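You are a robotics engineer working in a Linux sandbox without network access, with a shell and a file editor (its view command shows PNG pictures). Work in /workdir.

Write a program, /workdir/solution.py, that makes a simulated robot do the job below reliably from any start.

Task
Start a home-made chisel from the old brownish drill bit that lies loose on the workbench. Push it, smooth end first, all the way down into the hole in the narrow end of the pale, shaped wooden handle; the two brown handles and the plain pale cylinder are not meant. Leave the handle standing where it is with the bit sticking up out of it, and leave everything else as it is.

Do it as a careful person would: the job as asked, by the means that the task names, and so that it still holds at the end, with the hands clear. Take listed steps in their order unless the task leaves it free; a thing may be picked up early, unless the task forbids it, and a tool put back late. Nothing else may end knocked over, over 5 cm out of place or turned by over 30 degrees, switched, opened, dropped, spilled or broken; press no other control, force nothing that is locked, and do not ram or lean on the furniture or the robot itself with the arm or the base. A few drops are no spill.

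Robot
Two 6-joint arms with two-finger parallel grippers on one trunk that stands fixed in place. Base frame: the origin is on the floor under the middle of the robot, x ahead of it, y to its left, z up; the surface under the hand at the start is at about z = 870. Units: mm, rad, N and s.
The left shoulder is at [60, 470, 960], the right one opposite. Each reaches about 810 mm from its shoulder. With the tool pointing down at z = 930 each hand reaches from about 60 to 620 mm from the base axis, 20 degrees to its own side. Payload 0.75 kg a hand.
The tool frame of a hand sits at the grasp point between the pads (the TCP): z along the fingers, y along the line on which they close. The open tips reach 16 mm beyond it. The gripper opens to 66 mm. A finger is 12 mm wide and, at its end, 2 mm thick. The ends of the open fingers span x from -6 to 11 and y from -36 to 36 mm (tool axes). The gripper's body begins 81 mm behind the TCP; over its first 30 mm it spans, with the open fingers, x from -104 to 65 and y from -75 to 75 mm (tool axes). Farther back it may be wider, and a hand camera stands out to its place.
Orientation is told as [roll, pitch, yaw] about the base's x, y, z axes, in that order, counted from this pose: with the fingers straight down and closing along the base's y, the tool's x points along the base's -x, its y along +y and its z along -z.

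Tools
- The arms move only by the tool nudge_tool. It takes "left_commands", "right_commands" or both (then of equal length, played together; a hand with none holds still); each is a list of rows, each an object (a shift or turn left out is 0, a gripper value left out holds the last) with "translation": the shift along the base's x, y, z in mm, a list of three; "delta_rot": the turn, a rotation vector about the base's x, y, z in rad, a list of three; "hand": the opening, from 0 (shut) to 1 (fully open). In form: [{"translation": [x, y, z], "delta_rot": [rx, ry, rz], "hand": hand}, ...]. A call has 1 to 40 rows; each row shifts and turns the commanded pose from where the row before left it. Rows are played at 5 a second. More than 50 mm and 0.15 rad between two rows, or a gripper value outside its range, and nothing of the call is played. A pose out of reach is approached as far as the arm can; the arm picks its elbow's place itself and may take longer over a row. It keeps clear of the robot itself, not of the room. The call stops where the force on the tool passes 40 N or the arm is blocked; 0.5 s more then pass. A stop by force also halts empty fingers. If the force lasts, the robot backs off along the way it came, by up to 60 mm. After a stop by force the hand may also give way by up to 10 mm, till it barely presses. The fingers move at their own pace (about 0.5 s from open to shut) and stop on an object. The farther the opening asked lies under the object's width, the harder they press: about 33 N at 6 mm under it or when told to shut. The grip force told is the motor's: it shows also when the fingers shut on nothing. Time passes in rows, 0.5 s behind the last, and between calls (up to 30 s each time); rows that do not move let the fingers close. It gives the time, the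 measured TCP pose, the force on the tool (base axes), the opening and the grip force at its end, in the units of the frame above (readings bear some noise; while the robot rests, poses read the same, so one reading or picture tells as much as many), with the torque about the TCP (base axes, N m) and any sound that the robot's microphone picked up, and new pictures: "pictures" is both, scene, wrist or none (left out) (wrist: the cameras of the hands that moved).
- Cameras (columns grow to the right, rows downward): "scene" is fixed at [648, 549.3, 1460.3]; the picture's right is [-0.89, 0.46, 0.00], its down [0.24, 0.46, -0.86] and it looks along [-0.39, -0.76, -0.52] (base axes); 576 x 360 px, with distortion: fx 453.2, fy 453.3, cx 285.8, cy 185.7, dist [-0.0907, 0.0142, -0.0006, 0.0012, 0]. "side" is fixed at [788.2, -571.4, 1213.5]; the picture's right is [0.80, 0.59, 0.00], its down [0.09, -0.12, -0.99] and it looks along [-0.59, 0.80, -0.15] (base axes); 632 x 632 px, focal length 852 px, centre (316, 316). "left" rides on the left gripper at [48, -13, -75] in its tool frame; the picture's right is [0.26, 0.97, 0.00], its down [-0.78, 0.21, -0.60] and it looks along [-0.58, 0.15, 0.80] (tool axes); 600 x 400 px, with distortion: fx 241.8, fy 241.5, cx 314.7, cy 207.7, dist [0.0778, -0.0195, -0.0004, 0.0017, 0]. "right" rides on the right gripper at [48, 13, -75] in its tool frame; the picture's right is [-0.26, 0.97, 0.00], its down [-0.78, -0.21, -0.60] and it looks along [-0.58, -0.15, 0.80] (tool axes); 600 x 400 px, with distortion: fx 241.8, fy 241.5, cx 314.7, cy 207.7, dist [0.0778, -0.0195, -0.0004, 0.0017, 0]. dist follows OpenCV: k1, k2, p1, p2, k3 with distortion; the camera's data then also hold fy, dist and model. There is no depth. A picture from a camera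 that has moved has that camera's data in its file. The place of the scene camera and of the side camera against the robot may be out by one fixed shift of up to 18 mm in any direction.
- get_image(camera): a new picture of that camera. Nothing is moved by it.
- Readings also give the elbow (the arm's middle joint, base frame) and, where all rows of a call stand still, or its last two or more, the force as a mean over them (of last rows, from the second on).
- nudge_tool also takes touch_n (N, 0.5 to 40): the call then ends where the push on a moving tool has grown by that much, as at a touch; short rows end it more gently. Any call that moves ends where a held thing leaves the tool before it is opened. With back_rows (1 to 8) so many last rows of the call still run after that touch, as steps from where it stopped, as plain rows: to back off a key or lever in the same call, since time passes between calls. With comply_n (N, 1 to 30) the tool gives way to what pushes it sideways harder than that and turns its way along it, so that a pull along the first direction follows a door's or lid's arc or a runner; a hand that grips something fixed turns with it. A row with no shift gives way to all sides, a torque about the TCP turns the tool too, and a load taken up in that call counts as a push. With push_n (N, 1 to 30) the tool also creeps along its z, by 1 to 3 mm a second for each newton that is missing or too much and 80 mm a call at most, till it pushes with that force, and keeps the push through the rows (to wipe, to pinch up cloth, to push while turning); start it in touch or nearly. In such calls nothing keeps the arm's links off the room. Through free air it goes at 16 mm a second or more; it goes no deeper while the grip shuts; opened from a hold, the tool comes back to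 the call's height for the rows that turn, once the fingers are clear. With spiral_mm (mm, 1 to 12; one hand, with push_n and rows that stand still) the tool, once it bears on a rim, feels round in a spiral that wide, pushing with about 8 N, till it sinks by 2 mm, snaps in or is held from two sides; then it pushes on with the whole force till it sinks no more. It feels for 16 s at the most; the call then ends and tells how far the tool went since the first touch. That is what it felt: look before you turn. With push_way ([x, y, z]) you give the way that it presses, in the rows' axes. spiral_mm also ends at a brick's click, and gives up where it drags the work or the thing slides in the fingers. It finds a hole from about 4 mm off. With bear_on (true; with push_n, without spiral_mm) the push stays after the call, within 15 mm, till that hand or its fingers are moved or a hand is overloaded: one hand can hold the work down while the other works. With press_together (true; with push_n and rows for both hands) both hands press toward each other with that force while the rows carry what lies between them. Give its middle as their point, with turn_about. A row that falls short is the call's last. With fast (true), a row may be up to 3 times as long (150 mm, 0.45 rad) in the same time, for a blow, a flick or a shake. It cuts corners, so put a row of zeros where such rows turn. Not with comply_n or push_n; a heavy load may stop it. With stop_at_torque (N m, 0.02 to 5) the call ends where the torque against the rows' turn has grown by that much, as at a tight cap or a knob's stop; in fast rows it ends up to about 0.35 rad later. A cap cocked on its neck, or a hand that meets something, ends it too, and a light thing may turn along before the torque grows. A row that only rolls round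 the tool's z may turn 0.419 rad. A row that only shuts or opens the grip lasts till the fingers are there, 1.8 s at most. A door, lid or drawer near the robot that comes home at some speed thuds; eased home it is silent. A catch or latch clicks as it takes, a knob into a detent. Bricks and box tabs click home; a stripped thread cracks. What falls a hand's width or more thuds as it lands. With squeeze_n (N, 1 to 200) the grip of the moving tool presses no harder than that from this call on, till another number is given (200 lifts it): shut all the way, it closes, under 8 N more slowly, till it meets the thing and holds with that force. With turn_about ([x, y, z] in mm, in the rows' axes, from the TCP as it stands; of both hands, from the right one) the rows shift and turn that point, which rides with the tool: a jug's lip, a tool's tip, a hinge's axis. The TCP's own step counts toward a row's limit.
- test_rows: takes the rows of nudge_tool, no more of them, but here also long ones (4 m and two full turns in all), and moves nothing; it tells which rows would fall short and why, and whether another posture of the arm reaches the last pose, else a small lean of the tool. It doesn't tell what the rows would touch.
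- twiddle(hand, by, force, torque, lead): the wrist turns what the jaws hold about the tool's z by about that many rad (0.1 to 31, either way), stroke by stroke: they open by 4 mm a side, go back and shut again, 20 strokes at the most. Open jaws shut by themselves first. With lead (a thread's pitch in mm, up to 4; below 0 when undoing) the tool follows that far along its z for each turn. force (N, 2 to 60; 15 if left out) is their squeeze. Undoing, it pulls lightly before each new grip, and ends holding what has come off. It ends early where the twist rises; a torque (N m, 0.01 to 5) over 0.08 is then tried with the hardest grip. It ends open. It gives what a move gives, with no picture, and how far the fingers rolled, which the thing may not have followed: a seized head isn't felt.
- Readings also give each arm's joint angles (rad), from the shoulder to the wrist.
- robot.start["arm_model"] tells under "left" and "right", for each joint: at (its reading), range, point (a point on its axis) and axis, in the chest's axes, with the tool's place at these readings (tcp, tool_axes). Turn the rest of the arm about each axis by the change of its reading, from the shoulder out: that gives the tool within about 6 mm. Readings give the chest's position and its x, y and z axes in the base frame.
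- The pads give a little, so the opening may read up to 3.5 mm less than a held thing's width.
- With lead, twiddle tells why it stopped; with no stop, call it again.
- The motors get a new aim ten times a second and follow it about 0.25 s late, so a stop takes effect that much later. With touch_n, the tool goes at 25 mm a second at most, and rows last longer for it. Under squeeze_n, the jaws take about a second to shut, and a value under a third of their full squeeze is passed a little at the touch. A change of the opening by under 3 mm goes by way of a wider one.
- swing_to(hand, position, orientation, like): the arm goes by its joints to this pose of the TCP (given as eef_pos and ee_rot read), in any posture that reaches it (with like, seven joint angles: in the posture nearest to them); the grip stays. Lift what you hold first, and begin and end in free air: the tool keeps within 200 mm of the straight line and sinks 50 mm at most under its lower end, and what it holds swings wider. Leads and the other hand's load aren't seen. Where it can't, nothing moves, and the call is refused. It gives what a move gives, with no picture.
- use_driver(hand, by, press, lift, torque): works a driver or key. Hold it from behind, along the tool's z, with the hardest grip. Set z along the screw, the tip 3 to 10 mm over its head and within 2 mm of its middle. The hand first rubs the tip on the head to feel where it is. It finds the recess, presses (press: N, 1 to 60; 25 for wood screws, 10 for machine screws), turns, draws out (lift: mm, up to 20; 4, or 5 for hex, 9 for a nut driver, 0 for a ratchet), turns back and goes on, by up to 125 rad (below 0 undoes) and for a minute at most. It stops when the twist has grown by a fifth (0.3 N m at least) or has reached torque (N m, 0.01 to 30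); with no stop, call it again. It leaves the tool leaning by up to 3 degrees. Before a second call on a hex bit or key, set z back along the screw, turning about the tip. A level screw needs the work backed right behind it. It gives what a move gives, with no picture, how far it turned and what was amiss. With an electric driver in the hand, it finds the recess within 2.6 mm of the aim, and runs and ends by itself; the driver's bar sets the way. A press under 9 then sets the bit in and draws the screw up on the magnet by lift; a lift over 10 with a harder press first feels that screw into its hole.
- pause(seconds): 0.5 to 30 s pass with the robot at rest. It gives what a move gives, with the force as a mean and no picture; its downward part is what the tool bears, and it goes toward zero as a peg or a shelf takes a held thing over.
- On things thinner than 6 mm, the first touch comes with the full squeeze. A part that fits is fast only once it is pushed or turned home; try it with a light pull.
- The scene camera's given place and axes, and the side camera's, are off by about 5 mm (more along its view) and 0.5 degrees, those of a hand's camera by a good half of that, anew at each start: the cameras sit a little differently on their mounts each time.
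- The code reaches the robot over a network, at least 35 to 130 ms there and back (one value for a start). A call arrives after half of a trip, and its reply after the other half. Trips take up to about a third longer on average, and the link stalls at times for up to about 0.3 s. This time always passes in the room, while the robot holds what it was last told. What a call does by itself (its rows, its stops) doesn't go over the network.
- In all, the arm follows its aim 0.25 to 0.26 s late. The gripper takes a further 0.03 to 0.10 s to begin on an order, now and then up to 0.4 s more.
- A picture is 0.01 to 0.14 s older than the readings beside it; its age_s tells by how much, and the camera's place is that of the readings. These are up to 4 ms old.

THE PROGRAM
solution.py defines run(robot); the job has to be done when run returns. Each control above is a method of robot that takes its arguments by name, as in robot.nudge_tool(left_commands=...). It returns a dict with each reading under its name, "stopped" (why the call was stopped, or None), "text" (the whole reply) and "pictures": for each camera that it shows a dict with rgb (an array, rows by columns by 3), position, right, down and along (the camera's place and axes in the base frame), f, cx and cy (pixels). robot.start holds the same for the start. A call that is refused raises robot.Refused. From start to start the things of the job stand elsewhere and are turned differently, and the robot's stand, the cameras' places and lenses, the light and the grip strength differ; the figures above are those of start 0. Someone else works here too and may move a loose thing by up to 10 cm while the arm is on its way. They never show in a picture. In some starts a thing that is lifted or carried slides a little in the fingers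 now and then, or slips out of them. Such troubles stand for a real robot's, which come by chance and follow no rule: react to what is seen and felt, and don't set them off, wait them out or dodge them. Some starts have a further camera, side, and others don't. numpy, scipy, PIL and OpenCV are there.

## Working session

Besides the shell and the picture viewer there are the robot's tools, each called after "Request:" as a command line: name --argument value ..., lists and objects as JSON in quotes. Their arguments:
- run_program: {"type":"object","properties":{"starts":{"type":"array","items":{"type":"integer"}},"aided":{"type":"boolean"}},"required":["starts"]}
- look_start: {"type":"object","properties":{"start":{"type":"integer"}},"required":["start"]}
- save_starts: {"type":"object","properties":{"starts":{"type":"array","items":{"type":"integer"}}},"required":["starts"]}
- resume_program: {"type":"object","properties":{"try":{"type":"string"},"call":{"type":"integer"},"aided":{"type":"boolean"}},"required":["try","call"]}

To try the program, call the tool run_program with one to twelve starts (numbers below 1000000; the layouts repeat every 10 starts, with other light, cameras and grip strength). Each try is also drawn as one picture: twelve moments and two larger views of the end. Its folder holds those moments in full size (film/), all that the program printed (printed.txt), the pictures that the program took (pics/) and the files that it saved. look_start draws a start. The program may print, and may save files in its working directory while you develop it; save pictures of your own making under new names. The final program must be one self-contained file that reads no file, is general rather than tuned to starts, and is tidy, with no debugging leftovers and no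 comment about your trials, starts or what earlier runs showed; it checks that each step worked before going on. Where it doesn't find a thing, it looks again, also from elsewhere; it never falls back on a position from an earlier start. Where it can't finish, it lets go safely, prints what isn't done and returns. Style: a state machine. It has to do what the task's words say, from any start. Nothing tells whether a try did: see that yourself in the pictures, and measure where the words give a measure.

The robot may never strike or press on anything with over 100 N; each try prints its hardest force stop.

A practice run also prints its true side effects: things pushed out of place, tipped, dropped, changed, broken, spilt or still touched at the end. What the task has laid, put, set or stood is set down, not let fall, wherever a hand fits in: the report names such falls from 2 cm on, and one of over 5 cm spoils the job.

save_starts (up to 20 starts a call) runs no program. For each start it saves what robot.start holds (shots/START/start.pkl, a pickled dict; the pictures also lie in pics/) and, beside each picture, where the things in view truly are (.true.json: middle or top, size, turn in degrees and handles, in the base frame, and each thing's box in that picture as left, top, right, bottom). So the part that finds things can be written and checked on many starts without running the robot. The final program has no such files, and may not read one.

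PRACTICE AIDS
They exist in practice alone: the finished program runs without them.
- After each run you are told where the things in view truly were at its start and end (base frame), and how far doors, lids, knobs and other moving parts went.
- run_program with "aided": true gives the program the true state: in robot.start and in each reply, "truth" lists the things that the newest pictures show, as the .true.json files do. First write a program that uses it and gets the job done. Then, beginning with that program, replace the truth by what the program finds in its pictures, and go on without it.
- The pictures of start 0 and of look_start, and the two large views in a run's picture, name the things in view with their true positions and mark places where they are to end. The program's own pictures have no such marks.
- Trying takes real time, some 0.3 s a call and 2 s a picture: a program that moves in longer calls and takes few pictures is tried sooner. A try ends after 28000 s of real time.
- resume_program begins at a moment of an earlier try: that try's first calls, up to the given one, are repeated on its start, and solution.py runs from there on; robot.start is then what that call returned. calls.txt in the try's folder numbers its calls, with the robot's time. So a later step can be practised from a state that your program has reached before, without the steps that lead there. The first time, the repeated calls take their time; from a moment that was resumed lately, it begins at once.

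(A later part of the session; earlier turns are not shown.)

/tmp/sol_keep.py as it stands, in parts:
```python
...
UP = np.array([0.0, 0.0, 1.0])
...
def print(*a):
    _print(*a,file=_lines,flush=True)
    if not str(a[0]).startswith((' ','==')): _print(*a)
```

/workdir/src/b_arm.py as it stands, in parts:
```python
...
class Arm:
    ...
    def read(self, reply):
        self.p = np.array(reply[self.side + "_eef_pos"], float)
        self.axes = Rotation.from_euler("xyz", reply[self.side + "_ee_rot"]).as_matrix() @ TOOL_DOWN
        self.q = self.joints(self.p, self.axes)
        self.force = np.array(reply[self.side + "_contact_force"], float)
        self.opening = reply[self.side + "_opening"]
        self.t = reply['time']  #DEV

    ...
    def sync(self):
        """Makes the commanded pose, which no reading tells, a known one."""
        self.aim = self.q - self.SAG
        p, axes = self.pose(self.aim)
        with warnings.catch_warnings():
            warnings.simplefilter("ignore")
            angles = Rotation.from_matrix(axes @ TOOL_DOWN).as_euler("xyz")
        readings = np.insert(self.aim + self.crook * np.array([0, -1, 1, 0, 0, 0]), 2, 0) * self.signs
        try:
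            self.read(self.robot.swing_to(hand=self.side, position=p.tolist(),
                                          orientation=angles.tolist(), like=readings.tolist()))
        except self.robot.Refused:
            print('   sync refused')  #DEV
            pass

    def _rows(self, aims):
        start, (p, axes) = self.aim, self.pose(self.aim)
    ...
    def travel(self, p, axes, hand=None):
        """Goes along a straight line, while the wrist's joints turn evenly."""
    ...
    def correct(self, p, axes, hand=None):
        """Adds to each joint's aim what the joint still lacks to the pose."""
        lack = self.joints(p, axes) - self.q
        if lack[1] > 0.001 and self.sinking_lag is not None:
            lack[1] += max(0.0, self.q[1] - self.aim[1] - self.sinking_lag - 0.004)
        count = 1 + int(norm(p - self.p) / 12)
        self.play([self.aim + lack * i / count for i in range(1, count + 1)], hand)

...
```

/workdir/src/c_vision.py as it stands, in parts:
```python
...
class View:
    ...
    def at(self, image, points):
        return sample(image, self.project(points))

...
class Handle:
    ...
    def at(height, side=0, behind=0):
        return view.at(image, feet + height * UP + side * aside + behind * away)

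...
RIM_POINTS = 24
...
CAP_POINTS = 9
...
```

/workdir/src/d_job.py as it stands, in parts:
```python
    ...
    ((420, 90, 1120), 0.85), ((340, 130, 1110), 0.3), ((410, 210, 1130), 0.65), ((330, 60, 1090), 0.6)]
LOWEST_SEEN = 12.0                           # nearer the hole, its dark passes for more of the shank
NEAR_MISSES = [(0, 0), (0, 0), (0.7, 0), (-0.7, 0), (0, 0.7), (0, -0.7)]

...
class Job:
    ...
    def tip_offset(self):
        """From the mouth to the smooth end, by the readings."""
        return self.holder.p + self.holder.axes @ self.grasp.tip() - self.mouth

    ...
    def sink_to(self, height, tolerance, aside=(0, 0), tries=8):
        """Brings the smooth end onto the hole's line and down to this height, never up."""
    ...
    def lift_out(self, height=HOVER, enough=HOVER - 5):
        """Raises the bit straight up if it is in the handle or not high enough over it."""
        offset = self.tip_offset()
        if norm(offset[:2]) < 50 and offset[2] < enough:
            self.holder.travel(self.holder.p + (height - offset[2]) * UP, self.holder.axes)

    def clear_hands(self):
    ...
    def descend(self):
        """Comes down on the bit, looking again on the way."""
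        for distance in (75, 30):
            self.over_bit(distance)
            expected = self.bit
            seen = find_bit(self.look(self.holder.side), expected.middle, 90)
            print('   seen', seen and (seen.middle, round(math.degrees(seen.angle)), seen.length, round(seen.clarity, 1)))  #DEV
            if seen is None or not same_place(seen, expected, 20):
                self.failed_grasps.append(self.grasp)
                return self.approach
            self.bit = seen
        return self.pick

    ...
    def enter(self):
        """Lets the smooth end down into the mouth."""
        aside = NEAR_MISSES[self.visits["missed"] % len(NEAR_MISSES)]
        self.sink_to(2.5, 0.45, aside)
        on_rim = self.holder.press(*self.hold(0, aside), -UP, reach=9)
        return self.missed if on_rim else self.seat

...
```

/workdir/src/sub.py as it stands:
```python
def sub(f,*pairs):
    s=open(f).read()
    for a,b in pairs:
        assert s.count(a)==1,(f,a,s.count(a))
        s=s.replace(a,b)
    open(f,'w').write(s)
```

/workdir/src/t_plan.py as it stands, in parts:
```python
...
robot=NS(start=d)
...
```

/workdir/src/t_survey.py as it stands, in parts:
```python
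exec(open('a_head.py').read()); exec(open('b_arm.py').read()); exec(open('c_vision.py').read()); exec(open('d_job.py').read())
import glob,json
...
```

```bash
cd /workdir/src; cat c_vision.py; cat e_dev.py build.py sub.py t_plan.py t_sur.py t_sum.py
```

```text
# ------------------------------------------------------------------ pictures

def sample(image, pixels):
    """The image at these pixels; 0 outside it."""
    pixels = np.nan_to_num(pixels, nan=-10).astype(np.float32)
    grid = pixels if pixels.ndim == 3 else pixels.reshape(1, -1, 2)
    values = cv2.remap(image, grid[..., 0], grid[..., 1], cv2.INTER_LINEAR)
    return values.reshape(pixels.shape[:-1] + image.shape[2:])


def blur(image, sigma):
    return cv2.GaussianBlur(image, (0, 0), sigma)


def opponent(rgb):
    """Brightness, redness and yellowness."""
    return np.stack([rgb.mean(axis=-1), rgb[..., 0] - rgb[..., 1], rgb[..., 1] - rgb[..., 2]], axis=-1)


class View:
    """A picture and the camera that took it."""

    def __init__(self, picture):
        self.picture = picture  #DEV
        self.eye = np.array(picture["position"], float)
        self.axes = Rotation.from_matrix(
            np.column_stack([picture["right"], picture["down"], picture["along"]])).as_matrix()
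        self.lens = np.array([[picture["f"], 0, picture["cx"]],
                              [0, picture.get("fy", picture["f"]), picture["cy"]], [0, 0, 1]])
        self.dist = np.array(picture.get("dist", np.zeros(5)), float)
        rgb = picture["rgb"].astype(np.float32) + 8
        self.colour = opponent(rgb) * np.float32([1, 1.5, 1.5])
        self.log = opponent(np.log(rgb))
        self.grey = np.ascontiguousarray(self.log[..., 0])
        self.bench = self._bench_colour()
        self._edges = []

    def _bench_colour(self):
        grid = np.arange(-120.0, 121.0, 12.0)
        colours = self.strip(self.log, WORK_CENTRE, 0, grid, 2 * grid).reshape(-1, 3)
        colours = colours[colours[:, 0] > 2.2]
        if len(colours) < 30:
            colours = self.log.reshape(-1, 3)[::37]
        return np.median(colours[colours[:, 0] >= np.percentile(colours[:, 0], 80) - 0.15], axis=0)

    def project(self, points):
        """Pixels of points; NaN for those behind the camera or far to its side."""
        local = (points - self.eye) @ self.axes
        depth = np.where(local[..., 2] > 1, local[..., 2], np.nan)
        x, y = local[..., 0] / depth, local[..., 1] / depth
        r2 = np.where(x * x + y * y < 3, x * x + y * y, np.nan)
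        k1, k2, p1, p2, k3 = self.dist
        gain = 1 + r2 * (k1 + r2 * (k2 + r2 * k3))
        bent = np.stack([x * gain + 2 * p1 * x * y + p2 * (r2 + 2 * x * x),
                         y * gain + 2 * p2 * x * y + p1 * (r2 + 2 * y * y)], axis=-1)
        return bent * np.diag(self.lens)[:2] + self.lens[:2, 2]

    def ray(self, pixel):
        flat = cv2.undistortPoints(np.reshape(pixel, (1, 1, 2)), self.lens, self.dist)
        return self.axes @ unit(np.append(flat, 1))

    def at(self, image, points):
        return sample(image, self.project(points))

    def strip(self, image, middle, angle, along, across):
        """The image laid flat at the height of a lying bit; columns run along `angle`."""
        origin = np.array([middle[0], middle[1], BENCH_Z + BIT_RADIUS])
        return self.at(image, origin + along[None, :, None] * heading(angle)
                       + across[:, None, None] * heading(angle + math.pi / 2))

    def from_handle(self, handle):
        """This view in the handle's frame: origin in the mouth of the hole, z along it.

        Its colours bring out the shank, which is redder than any plain wood behind it.
        """
        turn = align(handle.axis, UP)
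        view = copy.copy(self)
        view.eye, view.axes = turn @ (self.eye - handle.top), turn @ self.axes
        brightness, redness, yellowness = np.moveaxis(self.colour, -1, 0)
        view.colour = np.dstack([brightness, 4 * redness - 6 * (self.bench[1] + 0.11) * brightness, yellowness])
        view._edges = []
        return view

    def edges(self):
        """How much each pixel looks like an edge, for eight directions of its normal."""
        if not self._edges:
            smooth = blur(self.colour, 1.0)
            du, dv = (cv2.Sobel(smooth, cv2.CV_32F, k, 1 - k, scale=1 / 8) for k in (1, 0))
            for angle in np.arange(8) * math.pi / 8:
                c, s = math.cos(angle), math.sin(angle)
                step = np.linalg.norm(c * du + s * dv, axis=2) - 1.5 * np.linalg.norm(c * dv - s * du, axis=2)
                step = np.clip(step, 0, None) / (smooth[..., 0] + 10)
                self._edges.append(blur(step / (step + 0.03), 1.0))
        return self._edges


# ------------------------------------------------------ the bit on the bench

@dataclass
class Bit:
    middle: np.ndarray
    angle: float         # toward the smooth end
    clarity: float       # how much rougher the fluted half looks than the smooth one
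    length: float = 0  #DEV


def dark_bars(view, centre, half, count=6):
    """Middles and angles of the likeliest dark bars of the bit's size."""
    grid = np.arange(-half, half + 1, 2.0)
    pad = int(len(grid) * 0.21)
    plan = np.pad(view.strip(blur(view.grey, 0.6), centre, 0, grid, grid), pad)
    best = np.full((len(grid),) * 2, -1, np.float32)
    angles = np.zeros_like(best)
    for degrees in range(0, 180, 4):
        turn = cv2.getRotationMatrix2D(((len(plan) - 1) / 2,) * 2, degrees, 1)
        core = cv2.blur(cv2.warpAffine(plan, turn, plan.shape), (5, 3))
        groove = np.minimum(np.roll(core, 5, 0), np.roll(core, -5, 0)) - core
        groove = np.clip(np.where(core > 2.2, groove, 0), 0, 0.35)
        ends = cv2.blur(groove, (11, 1))
        score = cv2.blur(groove, (49, 1)) - 0.3 * (np.roll(ends, 42, 1) + np.roll(ends, -42, 1))
        score = cv2.warpAffine(score, turn, plan.shape, flags=cv2.INTER_LINEAR | cv2.WARP_INVERSE_MAP)
        score = score[pad:-pad, pad:-pad]
        angles[score > best] = math.radians(degrees)
        best = np.maximum(best, score)
    for _ in range(count):
        i, j = np.unravel_index(best.argmax(), best.shape)
        if best[i, j] < 0.15:
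            return
        yield np.array([centre[0] + grid[j], centre[1] + grid[i], BENCH_Z + BIT_RADIUS]), float(angles[i, j])
        cv2.circle(best, (int(j), int(i)), 20, -1, -1)


ALONG = np.arange(-100, 100.1, 0.5)
ACROSS = np.arange(-14, 14.1, 0.5)


def trace_bar(view, middle, angle):
    """The middle, angle and length of the dark bar near the given one, or None."""
    for _ in range(3):
        grey = view.strip(view.grey, middle, angle, ALONG, ACROSS)
        beside = np.minimum(grey[:8].mean(axis=0), grey[-8:].mean(axis=0))
        dark = np.clip(beside - grey, 0, 1) * (grey > 2.1)
        profile = ndimage.uniform_filter1d(dark[np.abs(ACROSS) <= BIT_RADIUS].mean(axis=0), 5)
        profile = ndimage.grey_closing(profile, size=21)
        level = np.median(profile[np.abs(ALONG) < 35])
        if level < 0.12:
            return None
        runs, _ = ndimage.label(profile > 0.4 * level)
        bar = runs == 1 + np.bincount(runs[np.abs(ALONG) < 35])[1:].argmax()
        start, end = ALONG[bar][[0, -1]]
        if end - start < 50:
            return None
        weight = np.clip(dark[:, bar] - 0.3 * level, 1e-6, 0.5 * level)
        slope, offset = np.polyfit(ALONG[bar], ACROSS @ weight / weight.sum(axis=0), 1, w=np.sqrt(weight.sum(axis=0)))
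        slide = (start + end) / 2
        middle = middle + slide * heading(angle) + (offset + slope * slide) * heading(angle + math.pi / 2)
        angle += math.atan(slope)
    return middle, angle, end - start


def judge_bar(view, middle, angle, length):
    """The bar as a Bit if it is brown, half fluted and lies on the bench; one end may be hidden."""
    if not 0.75 < length / BIT_LENGTH < 1.2:
        return None
    colours = view.strip(view.log, middle, angle, ALONG, ACROSS)
    grey = colours[..., 0]
    body, core, beside = np.abs(ALONG) < length / 2 - 4, np.abs(ACROSS) <= 2.5, np.abs(ACROSS) >= 10
    ground = np.median(colours[beside][:, body], axis=(0, 1))
    own = np.median(colours[core][:, body], axis=(0, 1)) - ground
    section = ground[0] - np.median(grey[:, body], axis=1)
    width = 0.5 * np.count_nonzero(section > 0.5 * section[core].mean())
    hidden = [int(grey[core][:, np.abs(side * ALONG - length / 2 - 8) < 3].mean() - ground[0] < 0.45 * own[0])
              for side in (-1, 1)]
    slide = (hidden[1] - hidden[0]) * max(0, BIT_LENGTH - length) / 2
    fine, coarse = (ndimage.gaussian_filter1d(grey[core][:, body], sigma) for sigma in (2, 12))
    rough = [np.abs(fine - coarse)[:, np.abs(side * (ALONG[body] - slide) / BIT_LENGTH - 0.27) < 0.13].mean()
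             for side in (-1, 1)]
    clarity, shade = max(rough) / (min(rough) + 1e-6), max(0, view.bench[0] - ground[0])
    if DEBUG: print('    bar', middle, f'{math.degrees(angle):.0f} len {length} w {width} own {own[0]:.2f} {own[1] + own[2]:.2f} rough {rough[0]:.3f} {rough[1]:.3f} ground {ground[0] - view.bench[0]:.2f} around {np.percentile(np.abs(grey[beside][:, body] - ground[0]), 70):.2f}', hidden)  #DEV
    if (length / BIT_LENGTH > (0.85, 0.75, 0.96)[sum(hidden)] and 6 <= width <= 18 and own[1] + own[2] > 0.04
            and max(rough) > 0.06 + 0.15 * shade and clarity > 2.5 + 2 * any(hidden) and shade < 0.8
            and np.percentile(np.abs(grey[beside][:, body] - ground[0]), 70) < 0.25):
        return Bit(middle + slide * heading(angle), angle + math.pi * (rough[1] > rough[0]), clarity, length)
    return None


def find_bit(view, centre, half):
    bars = (trace_bar(view, *bar) for bar in dark_bars(view, centre, half))
    bits = [judge_bar(view, *bar) for bar in bars if bar]
    return max(filter(None, bits), key=lambda bit: bit.clarity, default=None)


# -------------------------------------------------- outlines of turned shapes
# An outline is an array of rows (point, tangent, outward direction).

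def limbs(base, axis, eye, heights, radii, slopes=0.0):
    """Both sides of a turned shape, as seen from the eye."""
    radii, slopes = radii + 0 * heights, slopes + 0 * heights
    sight = eye - base
    front, side = cross_axes(axis, sight)
    cosine = np.clip((radii + slopes * (sight @ axis - heights)) / (sight @ front), -0.99, 0.99)[:, None]
    rows = []
    for sign in (-1, 1):
        out = cosine * front + sign * np.sqrt(1 - cosine ** 2) * side
        rows.append(np.stack([base + heights[:, None] * axis + radii[:, None] * out,
                              axis + slopes[:, None] * out, out], axis=1))
    return np.concatenate(rows)


def arc(centre, axis, eye, radius, degrees):
    """Part of a circle round the axis; 0 degrees faces the eye."""
    front, side = cross_axes(axis, eye - centre)
    angles = np.radians(degrees)[:, None]
    out = np.cos(angles) * front + np.sin(angles) * side
    return np.stack([centre + radius * out, np.cross(axis, out), out], axis=1)


def in_picture(view, outline):
    """Pixels and outward normals of an outline."""
    points, tangents, outs = outline.transpose(1, 0, 2)
    pixels = view.project(points)
    normals = (view.project(points + 0.1 * tangents) - pixels)[:, ::-1] * [1, -1]
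    side = np.sum(normals * (view.project(points + 0.1 * outs) - pixels), axis=1, keepdims=True)
    return pixels, normals * np.sign(side) / np.linalg.norm(normals, axis=1, keepdims=True)


def shifted_mean(images, pixels, span):
    """The mean of each image at its pixel, for all shifts of the pixels up to `span`."""
    total = np.zeros((2 * span + 1, 2 * span + 1), np.float32)
    for image, (u, v) in zip(images, np.round(np.nan_to_num(pixels, nan=-999)).astype(int)):
        left, right = max(u - span, 0), min(u + span + 1, image.shape[1])
        top, bottom = max(v - span, 0), min(v + span + 1, image.shape[0])
        if left < right and top < bottom:
            total[top - v + span:bottom - v + span, left - u + span:right - u + span] += image[top:bottom, left:right]
    return total / len(pixels)


def outline_match(view, outline, span):
    """How well the outline lies on edges, for all its shifts up to `span` pixels."""
    pixels, normals = in_picture(view, outline)
    directions = np.round(np.nan_to_num(np.arctan2(normals[:, 1], normals[:, 0])) * 8 / math.pi)
    return shifted_mean([view.edges()[int(k) % 8] for k in directions], pixels, span)


def nearest_edges(view, pixels, normals, reach):
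    """Along each normal the likeliest edge: its offset, its weight and the colour inside it."""
    steps = np.arange(-reach - 3, reach + 3.1, 0.5)
    lines = pixels[:, None] + steps[None, :, None] * normals[:, None]
    tangents = normals[:, None, ::-1] * [1, -1]
    colours = np.mean([sample(view.colour, lines + k * tangents) for k in np.linspace(-1.6, 1.6, 5)], axis=0)
    slope = 2 * np.linalg.norm(ndimage.gaussian_filter1d(colours, 1.5, axis=1, order=1, mode="nearest"), axis=2)
    contrast = slope / (ndimage.uniform_filter1d(colours[..., 0], 7, axis=1) + 10)
    peaks = (slope >= np.roll(slope, 1, 1)) & (slope > np.roll(slope, -1, 1)) & (np.abs(steps) <= reach)
    merit = peaks * contrast / (contrast + 0.06) * np.exp(-0.5 * (steps / (0.6 * reach)) ** 2)
    i, k = np.arange(len(pixels)), np.clip(merit.argmax(axis=1), 5, len(steps) - 6)
    before, peak, after = slope[i, k - 1], slope[i, k], slope[i, k + 1]
    offsets = steps[k] + 0.25 * (before - after) / np.minimum(before - 2 * peak + after, -1e-6)
    found = (merit.max(axis=1) > 0) & (colours[..., 0].min(axis=1) > 7)
    return np.where(found, offsets, 0), found * contrast[i, k] ** 2 / (contrast[i, k] ** 2 + 0.04 ** 2), colours[i, k - 5]


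def fit_outline(views, outline, own_colour, point, axis, slack, reaches):
    """Moves a turned shape till its outline lies on the edges in all views.

    Gives its point, its axis and, view by view, which outline points have an edge.
    """
    leans = np.array(cross_axes(axis, np.array([1.0, 0.0, 0.0])))
    stiffness = np.diag(np.array([1, 1, 1, 200, 200]) / slack) ** 2
    nudges = np.diag([0.05, 0.05, 0.05, 5e-4, 5e-4])

    def shape(change, view):
        return outline(point + change[:3], unit(axis + change[3:] @ leans), view.eye)

    change = np.zeros(5)
    for reach in reaches:
        terms = []
        for view in views:
            pixels, normals = in_picture(view, shape(change, view))
            offsets, weights, inside = nearest_edges(view, pixels, normals, reach)
            slopes = [np.sum((view.project(shape(change + nudge, view)[:, 0]) - pixels) * normals, axis=1) / nudge.sum()
                      for nudge in nudges]
            terms.append((np.nan_to_num(np.transpose(slopes)), offsets, weights * own_colour(inside)))
            view.fit = (pixels, normals, offsets, terms[-1][2])  #DEV
        slopes, offsets, weights = map(np.concatenate, zip(*terms))
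        step = np.zeros(5)
        for scale in reach * np.array([0.6, 0.3, 0.2, 0.2]):
            trust = weights / (1 + ((offsets - slopes @ step) / scale) ** 2) ** 2
            step = np.linalg.solve(slopes.T * trust @ slopes + stiffness, slopes.T @ (trust * offsets) - stiffness @ change)
        change += step
    hits = [(weights > 0.4) & (np.abs(offsets) < 1.0) for _, offsets, weights in terms]
< truncated lines 291-309 >
....log, 0.8) - view.bench
    warmth = colour[..., 2] + 0.5 * np.clip(colour[..., 1], 0, 0.2)
    wood = np.clip((warmth - 0.08) / 0.1, 0, 1) * np.clip((colour[..., 1] + 0.06) / 0.04, 0, 1)
    image = np.dstack([colour * [1, 5, 5], wood]).astype(np.float32)
    grid = np.arange(-half, half + 1, 3.0)
    feet = np.stack(np.broadcast_arrays(centre[0] + grid[None, :], centre[1] + grid[:, None], BENCH_Z), axis=-1)
    away = (feet - view.eye) * [1, 1, 0]
    away /= np.linalg.norm(away, axis=-1, keepdims=True) + 1e-6
    aside = np.cross(away, UP)

    def at(height, side=0, behind=0):
        return view.at(image, feet + height * UP + side * aside + behind * away)

    def differs(other, weights=(1, 1, 1)):
        return np.clip(np.linalg.norm((own - other)[..., :3] * weights, axis=-1), 0, 0.7)

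    heights = np.arange(8, 125, 14)
    inside = np.array([(at(z, -4) + at(z, 4)) / 2 for z in heights])
    own = np.median(inside, axis=0)
    sides = np.mean([differs(at(z, side)) for z in heights for side in (-22, 22)], axis=0)
    uneven = np.mean([differs(part, (0.5, 1, 1)) for part in inside], axis=0)
    ends = ((differs(at(0, 0, -23)) + differs(at(HANDLE_HEIGHT + 6, 0, 19))) / 2
            - (differs(at(3, 0, -5)) + differs(at(HANDLE_HEIGHT - 10, 0, -6))) / 4)
    score = blur(((sides - uneven + 0.4 * ends) * inside[..., 3].mean(axis=0)).astype(np.float32), 1.0)
    things = []
    while len(things) < count and score.max() > 0.3:
        spot = np.unravel_index(score.argmax(), score.shape)
        things.append((feet[spot], float(score[spot]), own[spot][:3] / [1, 5, 5]))
        score[np.hypot((feet - feet[spot]) @ away[spot] / 2, (feet - feet[spot]) @ aside[spot]) < 24] = 0
    return things


RIM_POINTS = 24
TOP_POINTS = 43


def handle_outline(top, axis, eye):
    """The rim of the hole, then the neck, the body and the foot."""
    foot, heights = top - HANDLE_HEIGHT * axis, np.arange(5, 124, 3.0)
    return np.concatenate([
        arc(top, axis, eye, HOLE_RADIUS, np.arange(0, 360, 360 / RIM_POINTS)) * [[1], [1], [-1]],
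        arc(top, axis, eye, NECK_RADIUS, np.arange(96, 265, 12)),
        limbs(top, axis, eye, np.array([-4, -1.5]), NECK_RADIUS),
        limbs(foot, axis, eye, heights, HANDLE_PROFILE(heights), HANDLE_PROFILE(heights, 1)),
        arc(foot, axis, eye, HANDLE_PROFILE(0), np.arange(-72, 73, 12))])


def snap_handle(view, top, axis, slack):
    """The pose within about `slack` of the given one whose outline matches best."""
    sight = top - view.eye
    span = int(np.clip(slack * view.lens[0, 0] / norm(sight), 3, 36))
    pit = np.clip(blur(view.grey, 4) - blur(view.grey, 1.2), 0, 0.25)
    _, redness, yellowness = np.moveaxis(blur(view.log, 1.0) - view.bench, -1, 0)
    pale = np.clip((yellowness - redness) / 0.08, 0, 1)
    options = []
    for deeper, tilt in itertools.product(np.linspace(-slack, slack, 7), np.linspace(-slack, slack, 7) / 150):
        point, leaning = top + deeper * unit(sight), rot(tilt * unit(sight)) @ axis
        outline, pixel = handle_outline(point, leaning, view.eye), view.project(point)
        core = view.project(point - np.arange(15, HANDLE_HEIGHT, 15)[:, None] * leaning)
        score = (outline_match(view, outline[RIM_POINTS:], span) + 0.4 * outline_match(view, outline[:TOP_POINTS], span)
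                 + 0.6 * shifted_mean([pit], pixel[None], span) + 0.3 * shifted_mean([pale] * len(core), core, span))
        _, best, _, shift = cv2.minMaxLoc(score)
        turn = align(sight, view.ray(pixel + shift - span))
        options.append((best, view.eye + turn @ (point - view.eye), turn @ leaning))
    return max(options, key=lambda option: option[0])[1:]


def fit_handle(view, top, axis, slack):
    """The handle that stands within about `slack` of the given pose."""
    top, axis, (hits,) = fit_outline([view], handle_outline, lambda inside: inside[:, 2] > 0.12 * inside[:, 0],
                                     *snap_handle(view, top, axis, slack), 25, (3, 3, 3, 2, 2, 2))
    ring = arc(top, axis, view.eye, 1.0, np.arange(0, 360, 30))[:, 2]
    hole, face = (view.at(view.colour, top + radius * ring)[:, 0].mean() for radius in (2.0, 7.3))
    body = np.concatenate([arc(top - depth * axis, axis, view.eye, 12, np.arange(-40, 41, 20))[:, 0]
                           for depth in range(25, 125, 8)])
    wood = np.median(view.at(view.log, body), axis=0)
    _, redness, yellowness = wood - view.bench
    info = f'outline {hits[RIM_POINTS:].mean():.2f} rim {hits[:RIM_POINTS].mean():.2f} hole {hole / max(face, 1):.2f} tint {yellowness - redness:.2f} bright {wood[0] - view.bench[0]:.2f}'  #DEV
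    return Handle(top, axis, shaped=hits[RIM_POINTS:].mean() > 0.6, pale=yellowness - redness > 0.05,
                  bored=hits[:RIM_POINTS].mean() > 0.7 and hole < 0.75 * face, wood=wood
                  , info=info  #DEV
                  )


def find_handles(view, centre, half):
    """The pale, bored handle or None, and the places of all standing things."""
    wanted, posts = None, []
    for foot, score, (_, redness, yellowness) in standing_things(view, centre, half):
        if wanted is None and yellowness - redness > 0.03:
            handle = fit_handle(view, foot + HANDLE_HEIGHT * UP, UP, 25)
            if DEBUG: print('    handle', handle.top, f'{score:.2f}', handle.info)  #DEV
            if handle.shaped and handle.pale and handle.bored:
                wanted, score = handle, 1.0
        ground = view.at(view.grey, arc(foot, UP, view.eye, 30, np.arange(-110, 111, 10))[:, 0])
        if score > 0.55 and np.mean(ground > view.bench[0] - 0.7) > 0.5:
            posts.append(foot[:2])
    return wanted, np.reshape(posts, (-1, 2))


def refind_handle(view, known, empty):
    """The pale handle in a close view, at or near where it is known; None if it is gone."""
    guesses = [(known.top, known.axis, slack) for slack in (7, 25)]
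    guesses += [(foot + HANDLE_HEIGHT * UP, UP, 25) for foot, _, _ in standing_things(view, known.top, 45, count=3)]
    for guess in guesses:
        handle = fit_handle(view, *guess)
        if DEBUG: print('    see', handle.top, np.degrees(handle.axis[:2]), handle.info)  #DEV
        if handle.shaped and handle.pale and (handle.bored or not empty):
            return handle
    return None


# ----------------------------------------------------- the bit over the hole

CAP_POINTS = 9


def shank_outline(tip, axis, eye):
    """The smooth end, then the two sides of the shank."""
    return np.concatenate([arc(tip, axis, eye, BIT_RADIUS, np.linspace(-60, 60, CAP_POINTS)),
                           limbs(tip, axis, eye, np.arange(1.5, SHANK_LENGTH, 1.5), BIT_RADIUS)])


def shank_scores(view, tip, axis, slack):
    """For each shift of the tip's pixel: how well a shank matches there, and at which tilt."""
    sight = tip - view.eye
    span = 3 + int(1.2 * slack * view.lens[0, 0] / norm(sight))
    brightness, redness, yellowness = np.moveaxis(blur(view.log, 0.8) - view.bench, -1, 0)
    brown = np.clip((redness + yellowness) / 0.08, 0, 1) * np.clip((brightness + 2.4) / 0.4, 0, 1)
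    tilts = np.arange(-0.008 * slack, 0.008 * slack + 0.01, 0.025)
    scores = []
    for tilt in tilts:
        leaning = rot(tilt * unit(sight)) @ axis
        outline = shank_outline(tip, leaning, view.eye)
        past = limbs(tip, leaning, view.eye, -np.arange(5.0, 11.0), BIT_RADIUS)
        core = view.project(tip + np.arange(2, SHANK_LENGTH, 3)[:, None] * leaning)
        scores.append((outline_match(view, outline[CAP_POINTS:], span) + 0.3 * outline_match(view, outline[:CAP_POINTS], span)
                       - 0.3 * outline_match(view, past, span)) * shifted_mean([brown] * len(core), core, span))
    return np.max(scores, axis=0), tilts[np.argmax(scores, axis=0)].astype(np.float32), view.project(tip) - span


def find_shank(views, tip, axis, slack):
    """The smooth end and the bit's direction, from two views in the handle's frame, or None."""
    maps = [shank_scores(view, tip, axis, slack) for view in views]
    steps = np.linspace(-slack, slack, 2 * min(int(2 * slack), 35) + 1)
    places = tip + np.stack(np.meshgrid(steps, steps, steps), axis=-1).reshape(len(steps), -1, 3)
    total = sum(sample(score, view.project(places) - corner) for view, (score, _, corner) in zip(views, maps))
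    found = places[np.unravel_index(total.argmax(), total.shape)]
    planes = []
    for view, (_, tilts, corner) in zip(views, maps):
        sight, ray = unit(tip - view.eye), unit(found - view.eye)
        tilt = sample(tilts, view.project(found[None]) - corner)[0]
        planes.append(np.cross(ray, align(sight, ray) @ rot(tilt * sight) @ axis))
    along = unit(np.cross(*planes))
    rough = found  #DEV
    found, along, hits = fit_outline(views, shank_outline, lambda inside: inside[:, 1] > -0.5 * inside[:, 0],
                                     found, along * np.sign(along @ axis), 10.0, (4, 3, 2, 2, 2))
    if DEBUG: print(f'    shank {total.max():.2f} prior', tip, 'rough', rough, 'fit', np.round(found, 2).tolist(), 'tilt', np.degrees(along[:2]), [f'{hit[:CAP_POINTS].mean():.2f}/{hit[CAP_POINTS:].mean():.2f}' for hit in hits])  #DEV
    if min(hit[CAP_POINTS:].mean() for hit in hits) < 0.65 or max(hit[:CAP_POINTS].mean() for hit in hits) < 0.5:
        return None
    return found, along


def bit_stands_in(view):
    """Whether a view in the handle's frame shows the bit rising out of the hole."""
    heights = np.arange(6, BIT_LENGTH - HOLE_DEPTH - 6, 1.5)
    match = max(outline_match(view, limbs(np.zeros(3), rot(tilt * unit(view.eye)) @ UP, view.eye, heights, BIT_RADIUS), 1).max()
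                for tilt in np.linspace(-0.06, 0.06, 7))
    if DEBUG: print(f'    stands {match:.2f}')  #DEV
    return match > 0.3




class Rec:
    def __init__(s, robot):
        s._r = robot; s.start = robot.start; s.Refused = robot.Refused; s.log = []; s.known = {}; s.keep(robot.start)
    def keep(s, r):
        for t in r.get('truth', []): s.known[t['name']] = t
    def __getattr__(s, n):
        f = getattr(s._r, n)
        def g(**k):
            r = f(**k); s.keep(r)
            s.log.append((n, {a: b for a, b in k.items() if not a.endswith('commands')}, {a: b for a, b in r.items() if a not in ('text', 'arm_model')})); return r
        return g
    def note(s, *a): s.log.append(a)
    def truth(s):
        return ' '.join(f"[{n[:3]} {' '.join(str(round(v)) for v in t['centre'])} y{t.get('yaw', 0):.0f} t{t.get('tilt', 0)}]" for n, t in s.known.items() if n in ('old drill bit', 'ash chisel handle'))
    def save(s): pickle.dump(s.log, open('log.pkl', 'wb'))
import sys,re
parts=[open(f'/workdir/src/{n}.py').read().rstrip('\n')+'\n' for n in ('a_head','b_arm','c_vision','d_job')]
s='\n\n'.join(parts)
if 'final' in sys.argv:
    s=''.join(l for l in s.splitlines(True) if not l.rstrip().endswith('#DEV'))
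else:
    s=s+open('/workdir/src/e_dev.py').read()+"\n_print=print\n_lines=open('trace.txt','w')\ndef print(*a):\n    _print(*a,file=_lines,flush=True)\n    if not str(a[0]).startswith((' ','==')): _print(*a)\n"
open('/workdir/solution.py','w').write(s)
def sub(f,*pairs):
    s=open(f).read()
    for a,b in pairs:
        assert s.count(a)==1,(f,a,s.count(a))
        s=s.replace(a,b)
    open(f,'w').write(s)
exec(open('a_head.py').read()); exec(open('b_arm.py').read())
from types import SimpleNamespace as NS
import sys
d=pickle.load(open('../shots/0/start.pkl','rb'))
robot=NS(start=d)
L,R=Arm(robot,'left'),Arm(robot,'right')
def path(arm,a,b):
    arm.p,arm.q=a[0],arm.joints(*a); out=[]
    arm.play=lambda aims,hand=None: out.extend(aims)
    import io,contextlib
    with contextlib.redirect_stdout(io.StringIO()): arm.travel(*b)
    return [arm.pose(q+arm.SAG) for q in out]
def pts(pose,H=OPEN_HAND): return pose[0]+H@pose[1].T
lay=[(371,70,-27,555,-50),(465,138,65,555,-50),(312,-44,-21,505,-50),(371,87,47,555,-50),(359,91,118,555,0),(392,68,78,555,-50),(501,-57,102,605,-50),(360,6,24,605,-50),(351,157,179,555,-50),(471,142,141,555,0)]
def plan(x,y,a,hx,hy,move=(0,0),arms=(L,R)):
    posts=np.array([[hx+move[0],hy+move[1]],[hx+5,hy+80],[hx+5,hy-80],[hx+115,hy]],float); mouth=np.r_[posts[0],1010.]
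    bit=NS(middle=np.array([x,y,874.]),angle=math.radians(a))
    c,g=plan_grasp(arms,bit,mouth,posts,None,[]); hc,az=plan_hold(g,mouth,posts); o=R if g.arm is L else L
    p,ax=g.pose(bit)
    print(f'{x},{y},{a} h {mouth[:2]}: {g.arm.side} cost {c:.1f} dip {math.degrees(g.dip):.0f} sway {g.sway} skew {g.skew} off {g.offset} q3 {np.degrees(g.arm.joints(p,ax))[2]:.0f} hold {hc:.1f} az {math.degrees(az):.0f}')
    v=plan_stations(o,g,az,mouth,posts,[])
    H=np.concatenate([pts(g.hold(mouth,az,h),SHUT_HAND) for h in (45,0)])
    P=path(o,v[0].pose(),v[1].pose())
    park=(np.array([300,400.*o.outward,1150]),TOOL_DOWN)
    spot=v[0].pose(70)
    P2=path(o,park,spot)+path(o,spot,v[0].pose())
    rp,ra=g.hold(mouth,az,70); ready=(rp-120*heading(az),ra)
    P3=path(g.arm,g.arm.stand_off(p,ax,190),ready)
    HB=np.vstack([SHUT_HAND,g.tip()])
    print(f'      vq {[np.degrees(o.joints(*w.pose())).round().astype(int).tolist() for w in v]} gap {min(cdist(pts(k),H).min() for k in P):.0f} low {min(pts(k)[:,2].min() for k in P):.0f} in-low {min(pts(k)[:,2].min() for k in P2):.0f} in-gap {min(cdist(pts(k),pts(ready,SHUT_HAND)).min() for k in P2):.0f} carry-low {min(pts(k,HB)[:,2].min() for k in P3):.0f} crowd {max(crowding(pts(k,HB),posts) for k in P3):.1f}')
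if __name__=='__main__':
    for l in lay: plan(*l)
    for mv in ((-100,0),(-70,70),(-70,-70),(50,40)):
        plan(*lay[5],mv)
import sys,glob,re
for pat in sys.argv[1:]:
  for d in sorted(glob.glob(f'/workdir/runs/{pat}*')):
    o=[]
    for l in open(d+'/trace.txt'):
        m=re.search(r'surprise \[([^]]*)\] along \[([^]]*)\]',l)
        if m:
            s=[float(x) for x in m[1].split()]; a=[float(x) for x in m[2].split(',')]
            o.append('(%.1f %.1f %.1f|%.0f %.0f)'%(*s,57.3*a[1],-57.3*__import__('math').atan2(a[2],a[0])))
        elif l.startswith('== missed'): o.append('MISS')
        elif l.startswith('   depth'): o.append('d%.0f'%float(l.split()[1]))
    print(d.split('_')[-1][5:],*o)
import sys,glob,re
for d in sorted(glob.glob(f'/workdir/runs/{sys.argv[1]}*')):
    o=[]
    for l in open(d+'/trace.txt'):
        if l.startswith('=='): m=re.match(r'== (\w+) t=(\d+)',l); o.append(m[1]+(f'@{m[2]}' if m[1] in('carry','release') else ''))
        elif l.startswith('   grasp'): o.append('<'+' '.join(l.split()[1:])+'>')
        elif l.startswith('   depth'): o.append(f'<d{float(l.split()[1]):.0f}>')
        elif l.startswith('   gripped'): o.append(f'<g{l.split()[1]}>')
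        elif l.startswith('    stands'): o.append(f'<{l.split()[1]}>')
        elif l.startswith('    shank'): o.append('m')
        elif l.startswith('   STOP'): o.append('STOP')
        elif not l.startswith(' '): o.append('"'+l.strip()[:60]+'"')
    print(d.split('/')[-1],' '.join(o[2:]))
```

```bash
cd /workdir/src; sed -n 288,312p c_vision.py; for s in 22 24 28; do echo "--- $s"; awk '/== enter/{c++} c==1' ../runs/021_start$s/trace.txt | head -24 | cut -c1-170; done
```

```text
            step = np.linalg.solve(slopes.T * trust @ slopes + stiffness, slopes.T @ (trust * offsets) - stiffness @ change)
        change += step
    hits = [(weights > 0.4) & (np.abs(offsets) < 1.0) for _, offsets, weights in terms]
    return point + change[:3], unit(axis + change[3:] @ leans), hits


# ------------------------------------------------------------------- handles

@dataclass
class Handle:
    top: np.ndarray
    axis: np.ndarray
    shaped: bool         # has the outline of a turned handle
    pale: bool
    bored: bool          # shows a hole of the bit's size
    wood: np.ndarray     # its colour
    info: str = ''  #DEV


def standing_things(view, centre, half, count=8):
    """Foot, score and colour of whatever looks like a handle-high piece of wood."""
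    colour = blur(view.log, 0.8) - view.bench
    warmth = colour[..., 2] + 0.5 * np.clip(colour[..., 1], 0, 0.2)
    wood = np.clip((warmth - 0.08) / 0.1, 0, 1) * np.clip((colour[..., 1] + 0.06) / 0.04, 0, 1)
    image = np.dstack([colour * [1, 5, 5], wood]).astype(np.float32)
--- 22
== enter t=127.1 cpu=20 [old 505 -51 1077 y121 t90] [ash 505 -50 940 y-90 t0]
     sink 2.5 [-0.4  2.1  8.9] lag [  2.   6.  -4.  13. -10. -10.]
     sink 2.5 [-0.7  0.5  3.5] lag [ 4.  5. -2. 11. -6. -5.]
     sink 2.5 [-0.7  0.4  1.6] lag [ 5.  6.  0.  9. -3. -0.]
     sink 2.5 [-0.3 -0.4  1. ] lag [ 6.  6.  2. 12. -0. -0.]
     sink 2.5 [ 1.  -0.8  0.6] lag [ 4.  7.  3.  6.  1. -3.]
     sink 2.5 [ 1.  -0.6  0.6] lag [ 1.  8.  3. -2.  0. -4.]
     sink 2.5 [ 0.9 -0.6  0.5] lag [ -1.   9.   3. -10.   1.  -3.]
     sink 2.5 [ 0.9 -1.3  0.6] lag [ -2.   9.   2.   1.   3. -10.]
     press -0.9 [ 0.3 -0.1  0. ] F [3.  2.9 7.1] lag [-1.  7. -3.  5.  4. -4.]
     press -0.9 [-0.6  1.3  0. ] F [1.3 2.9 5.5] lag [-1.  5. -6. -7.  3.  5.]
     press -0.7 [-0.1 -0.3  0. ] F [5.8 5.  8.5] lag [ -2.   3.  -6. -13.   6.   9.]
     press -0.5 [-0.1 -0.5  0. ] F [4.9 5.  9.2] lag [ -1.   0.  -7. -13.  11.  -1.]
     press -0.6 [ 0.1 -0.8  0. ] F [ 0.4 -1.2  9.9] lag [ -2.  -3.  -9. -11.  15.  -8.]
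== missed t=138.4 cpu=20 [old 506 -53 1067 y82 t90] [ash 505 -50 940 y-90 t0]
   right t=140.0 travel [ 490.   -48.9 1118.4] err [-0.4  1.1 -0.8] q [  52.   28.   87. -137.   38.  -42.] lag [ 1. 47. 13. -5. -0.  6.] F [ -1.9  -1.8 -10.3]
== align t=140.0 cpu=20 [old 506 -51 1089 y104 t90] [ash 505 -50 940 y-90 t0]
     sink 19.0 [ 0.5  0.3 21. ] lag [ 2.  9.  5.  7. -5. -5.]
     sink 19.0 [ 0.6  1.4 21.5] lag [ 2. 10. -2.  8. -9. -7.]
     sink 19.0 [-0.1  1.4 20.1] lag [ 2. 11. -4. -1. -6.  7.]
     sink 19.0 [ 0.6 -0.7 18.9] lag [ 2. 12. -3. -2. -2.  2.]
    see [ 508.   -50.  1004.1] [-1.5 -1.8] outline 0.91 rim 1.00 hole 0.49 tint 0.14 bright -0.39
   left t=161.8 travel [ 438.6   19.6 1062.6] err [-1.1  1.9  0.9] q [ -52.   25.   77.   15.   23. -108.] lag [  1.  38.   7.   6.  -0. -13.] F [ 12.1 -14.3   2.9]
    see [ 508.7  -52.1 1007.2] [-0.4 -1.9] outline 0.98 rim 1.00 hole 0.55 tint 0.14 bright -0.29
--- 24
== enter t=117.3 cpu=19 [old 555 -2 1079 y93 t90] [ash 555 0 940 y-90 t0]
     sink 2.5 [-0.8 -2.3  7.2] lag [ -3.  15.  -3. -16.  -3.   9.]
     sink 2.5 [-1.1 -0.8  3.8] lag [ -5.  14.  -4. -18.  -2.   9.]
     sink 2.5 [ 0.4 -0.1  3.8] lag [ -4.  11.  -4. -13.  -1.   3.]
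     press -1.0 [1.1 1.4 0. ] F [ 0.1 -3.4  4.8] lag [ -2.  10.  -1. -11.  -2.   4.]
     press 0.6 [1.  0.8 0. ] F [ 2.2 -3.2  4.8] lag [ 2.  6.  2. -5. -6.  7.]
     press 0.8 [1.  0.9 0. ] F [ 3.2 -2.4  5.1] lag [ 4.  6. -1.  1. -4.  5.]
     press 0.5 [0.  0.6 0. ] F [ 2.8 -2.3  6.2] lag [ 4.  3. -2.  7. -1.  5.]
     press 0.7 [-0.1  0.5  0. ] F [ 5.1 -6.4  8.5] lag [ 5.  2. -3. 17.  3.  2.]
     press 0.8 [-0.2  0.1  0. ] F [ 1.5 -3.2  8.6] lag [ 4.  1. -4. 26.  6. -0.]
     press 0.8 [-0.6 -0.2  0. ] F [ 5.3 -8.4  9.6] lag [ 4. -1. -5. 34.  8.  1.]
== missed t=126.1 cpu=19 [old 555 0 1067 y30 t91] [ash 555 0 940 y-90 t0]
   left t=127.7 travel [ 528.9  -13.2 1114.4] err [ 1.  -0.5 -5.5] q [-60.  53.  47. 102.  56.  75.] lag [ 1. 51. 14. -5. -0. -0.] F [-0.1 -0.7 -7.8]
== align t=127.7 cpu=19 [old 555 -1 1085 y63 t90] [ash 555 0 940 y-90 t0]
    see [540.4  14.7 997.6] [3.3 1. ] outline 0.97 rim 1.00 hole 0.23 tint 0.14 bright -0.75
   right t=146.3 travel [ 512.8  -94.4 1062.6] err [-1.9 -1.6 -1.3] q [30. 30. 70. 48. 43. 26.] lag [-3.  4.  6.  4. -2. -9.] F [3.6 1.8 5.6]
    see [545.7   9.8 993.9] [4.3 1.3] outline 0.97 rim 1.00 hole 0.26 tint 0.13 bright -0.57
    crept [-0.6 -0.1  3.7]
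    shank 1.77 prior [-0.7 -1.  29.6] rough [-0.7 -2.  29.1] fit [-0.33, -2.37, 29.57] tilt [-0.1  1.6] ['1.00/0.97', '1.00/0.97']
    mouth [ 542.2  -13.9 1014.6] surprise [ 0.3 -1.4 -0. ] along [0.997, 0.0, 0.082] [old 554 -1 1096 y-49 t91] [ash 555 0 940 y-90 t0]
     sink 19.0 [-0.4  0.3 26.1] lag [  0.   5.   5. -12.  -3.   1.]
     sink 19.0 [-0.  -0.1 18.2] lag [ -0.   8.   3. -15.  -2.   2.]
    see [545.7   9.3 994.7] [4.2 1.2] outline 0.96 rim 1.00 hole 0.28 tint 0.12 bright -0.56
   right t=172.1 travel [ 531.9  -95.  1104.8] err [-0.4 -0.3 -2.8] q [ 28.  30.  68.  58.  40. 111.] lag [ 2. 27. 19. -6.  5.  0.] F [-5.9 -2.5 -5.8]
--- 28
== enter t=142.4 cpu=24 [old 553 -53 1097 y65 t90] [ash 555 -50 940 y-90 t0]
     sink 2.5 [-1.5 -2.8 16.3] lag [-2.  9. -1.  6. -4. -7.]
     sink 2.5 [-0.6  0.   5.5] lag [ -1.   6.   2.   3. -11. -11.]
     sink 2.5 [0.9 1.  1.6] lag [  1.   7.   3.   8. -10. -10.]
     sink 2.5 [ 1.6  1.6 -0.7] lag [ 2. 11.  4.  7. -4. -5.]
     sink 2.5 [ 1.4  1.5 -1.1] lag [ 3. 12.  2. -4. -2.  5.]
     sink 2.5 [ 0.1 -0.3 -1.2] lag [ 3. 13.  1. -9. -1.  1.]
     press 2.2 [-1.2 -1.1  0. ] F [ 4.2 -4.5  5.7] lag [  3.   8.   1.   5.  -6. -11.]
     press 2.6 [-0.9 -0.3  0. ] F [-0.2  2.6  5.7] lag [  2.   5.   1.   7.  -5. -15.]
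     press 2.6 [-0.9  0.1  0. ] F [-3.3  6.3  5.8] lag [-0.  1. -0.  0. -2. -3.]
     press 2.7 [-1.2 -0.4  0. ] F [-5.8  6.   7.3] lag [-2. -1. -1.  1.  2.  0.]
     press 2.7 [-1.  -0.4  0. ] F [-0.8 -1.5  7.4] lag [-4. -4. -1.  7.  5. -4.]
     press 2.9 [-0.5 -0.1  0. ] F [ 0.5 -4.2  7.8] lag [ -3.  -6.  -1.  20.   8. -21.]
== missed t=153.4 cpu=24 [old 553 -51 1067 y-81 t90] [ash 555 -50 940 y-90 t0]
   left t=155.0 travel [ 546.4  -39.8 1114.1] err [ 1.3 -0.5 -7.6] q [-53.  49.  57. 133.  32.  42.] lag [-0. 56. 15. -0.  7. -7.] F [ -2.7   2.9 -10.1]
== align t=155.0 cpu=24 [old 554 -52 1086 y-133 t90] [ash 555 -50 940 y-90 t0]
     sink 19.0 [ 0.2 -0.7 20. ] lag [ 0. 54.  6. -8. -1. -1.]
    see [ 551.7  -45.9 1002.1] [-0.3  2.2] outline 0.91 rim 1.00 hole 0.35 tint 0.12 bright -0.59
   right t=175.6 travel [ 484.8 -118.9 1062.6] err [-0.1 -1.   1.7] q [37. 18. 86. 18. 21. 68.] lag [-4. 42. -3. 15.  5. -9.] F [14.   8.9  1.8]
    see [ 554.2  -45.9 1004.2] [0.3 1.6] outline 0.98 rim 1.00 hole 0.49 tint 0.13 bright -0.35
    crept [-0.3  0.1  3.7]
    shank 1.80 prior [-0.5 -0.2 29.8] rough [-0.5  0.3 31.8] fit [-0.96, -0.64, 32.5] tilt [-0.1  1.4] ['1.00/1.00', '0.89/0.85']
    mouth [ 558.2  -46.3 1013.2] surprise [-0.4 -0.4  2.7] along [0.993, 0.031, 0.118] [old 553 -50 1099 y-56 t91] [ash 555 -50 940 y-90 t0]
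     sink 19.0 [ 0.5 -0.2 25. ] lag [ 1.  9.  3.  3. -2. -7.]
```

```bash
cd /workdir/src; cat > /tmp/e1.py <<'EOF'
from sub import sub
sub('d_job.py',
('''            self.holder.travel(self.holder.p + (height - offset[2]) * UP, self.holder.axes)
''','''            p, axes = self.holder.p + (height - offset[2]) * UP, self.holder.axes
            self.holder.travel(p, axes)
            for _ in range(5):
                if self.holder.p[2] > p[2] - 4:
                    break
                self.holder.correct(p, axes)
                print('     lift', self.tip_offset(), 'lag', (1000 * (self.holder.q - self.holder.aim)).round())  #DEV
'''),
('self.sink_to(2.5, 0.45, aside)','self.sink_to(3.5, 0.45, aside)'))
sub('c_vision.py',
('''    found = places[np.unravel_index(total.argmax(), total.shape)]
''','''    total *= places[..., 2] > LOWEST_SEEN / 2
    found = places[np.unravel_index(total.argmax(), total.shape)]
'''),
('''    if min(hit[CAP_POINTS:].mean() for hit in hits) < 0.65 or max(hit[:CAP_POINTS].mean() for hit in hits) < 0.5:
        return None
    return found, along
''','''    sides, cap = min(hit[CAP_POINTS:].mean() for hit in hits), max(hit[:CAP_POINTS].mean() for hit in hits)
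    return (found, along) if sides >= 0.65 and cap >= 0.5 and found[2] > LOWEST_SEEN / 3 else None
'''),
('''CAP_POINTS = 9
''','''CAP_POINTS = 9
LOWEST_SEEN = 12.0                           # nearer the hole, its dark passes for more of the shank
'''),
('''    wood: np.ndarray     # its colour
''',''),
('''    wood = np.median(view.at(view.log, body), axis=0)
    _, redness, yellowness = wood - view.bench
''','''    _, redness, yellowness = np.median(view.at(view.log, body), axis=0) - view.bench
'''),
(''' bright {wood[0] - view.bench[0]:.2f}\'''',"'"),
('''    return Handle(top, axis, shaped=hits[RIM_POINTS:].mean() > 0.6, pale=yellowness - redness > 0.05,
                  bored=hits[:RIM_POINTS].mean() > 0.7 and hole < 0.75 * face, wood=wood
                  , info=info  #DEV
                  )
''','''    Handle.info = info  #DEV
    return Handle(top, axis, shaped=hits[RIM_POINTS:].mean() > 0.6, pale=yellowness - redness > 0.05,
                  bored=hits[:RIM_POINTS].mean() > 0.7 and hole < 0.75 * face)
'''),
('''    info: str = ''  #DEV
''',''),
('''    length: float = 0  #DEV
''',''),
('clarity, length)\n    return None','clarity)\n    return None'),
)
sub('d_job.py',
('''LOWEST_SEEN = 12.0                           # nearer the hole, its dark passes for more of the shank
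''',''),
('seen.length, ',''))
sub('b_arm.py',
('''        try:
            self.read(self.robot.swing_to(hand=self.side, position=p.tolist(),
                                          orientation=angles.tolist(), like=readings.tolist()))
        except self.robot.Refused:
            print('   sync refused')  #DEV
            pass
''','''        with contextlib.suppress(self.robot.Refused):
            self.read(self.robot.swing_to(hand=self.side, position=p.tolist(),
                                          orientation=angles.tolist(), like=readings.tolist()))
'''))
EOF
PYTHONPATH=. python3 /tmp/e1.py; grep -n "\.length\|\.wood" *.py; echo before; python3 t_plan.py | grep cost | grep -v stations | cut -c1-120; grep -h "sync refused" ../runs/02*/trace.txt | wc -l
```

```text
before
371,70,-27 h [555. -50.]: left cost 0.2 dip -7 sway 0 skew 0 off 20 q3 59 hold 0.1 az -30
465,138,65 h [555. -50.]: left cost 0.2 dip -7 sway 0 skew 0 off 20 q3 55 hold 0.1 az -30
312,-44,-21 h [505. -50.]: right cost 0.0 dip 0 sway 0 skew 0 off 20 q3 66 hold 0.0 az 28
371,87,47 h [555. -50.]: left cost 0.2 dip -7 sway 0 skew 0 off 20 q3 66 hold 0.1 az -30
359,91,118 h [555.   0.]: left cost 1.1 dip 0 sway 0 skew -0.15 off 20 q3 62 hold 0.0 az -22
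392,68,78 h [555. -50.]: left cost 0.2 dip -7 sway 0 skew 0 off 20 q3 57 hold 0.1 az -30
501,-57,102 h [605. -50.]: right cost 3.0 dip 8 sway -0.22 skew 0 off 20 q3 48 hold 0.2 az 18
360,6,24 h [605. -50.]: right cost 0.4 dip 8 sway 0 skew 0 off 20 q3 55 hold 0.2 az 18
351,157,179 h [555. -50.]: left cost 0.2 dip -7 sway 0 skew 0 off 20 q3 87 hold 0.1 az -30
471,142,141 h [555.   0.]: left cost 2.5 dip -15 sway 0.12 skew -0.15 off 20 q3 67 hold 0.0 az -28
392,68,78 h [455. -50.]: left cost 0.1 dip -7 sway 0 skew 0 off 20 q3 57 hold 0.0 az -28
392,68,78 h [485.  20.]: left cost 1.6 dip 0 sway -0.12 skew 0 off 20 q3 58 hold 0.0 az -28
392,68,78 h [ 485. -120.]: left cost 0.6 dip -7 sway 0 skew 0 off 20 q3 57 hold 0.5 az -38
392,68,78 h [605. -10.]: left cost 0.5 dip -7 sway 0 skew 0 off 20 q3 57 hold 10.6 az -25
0
```

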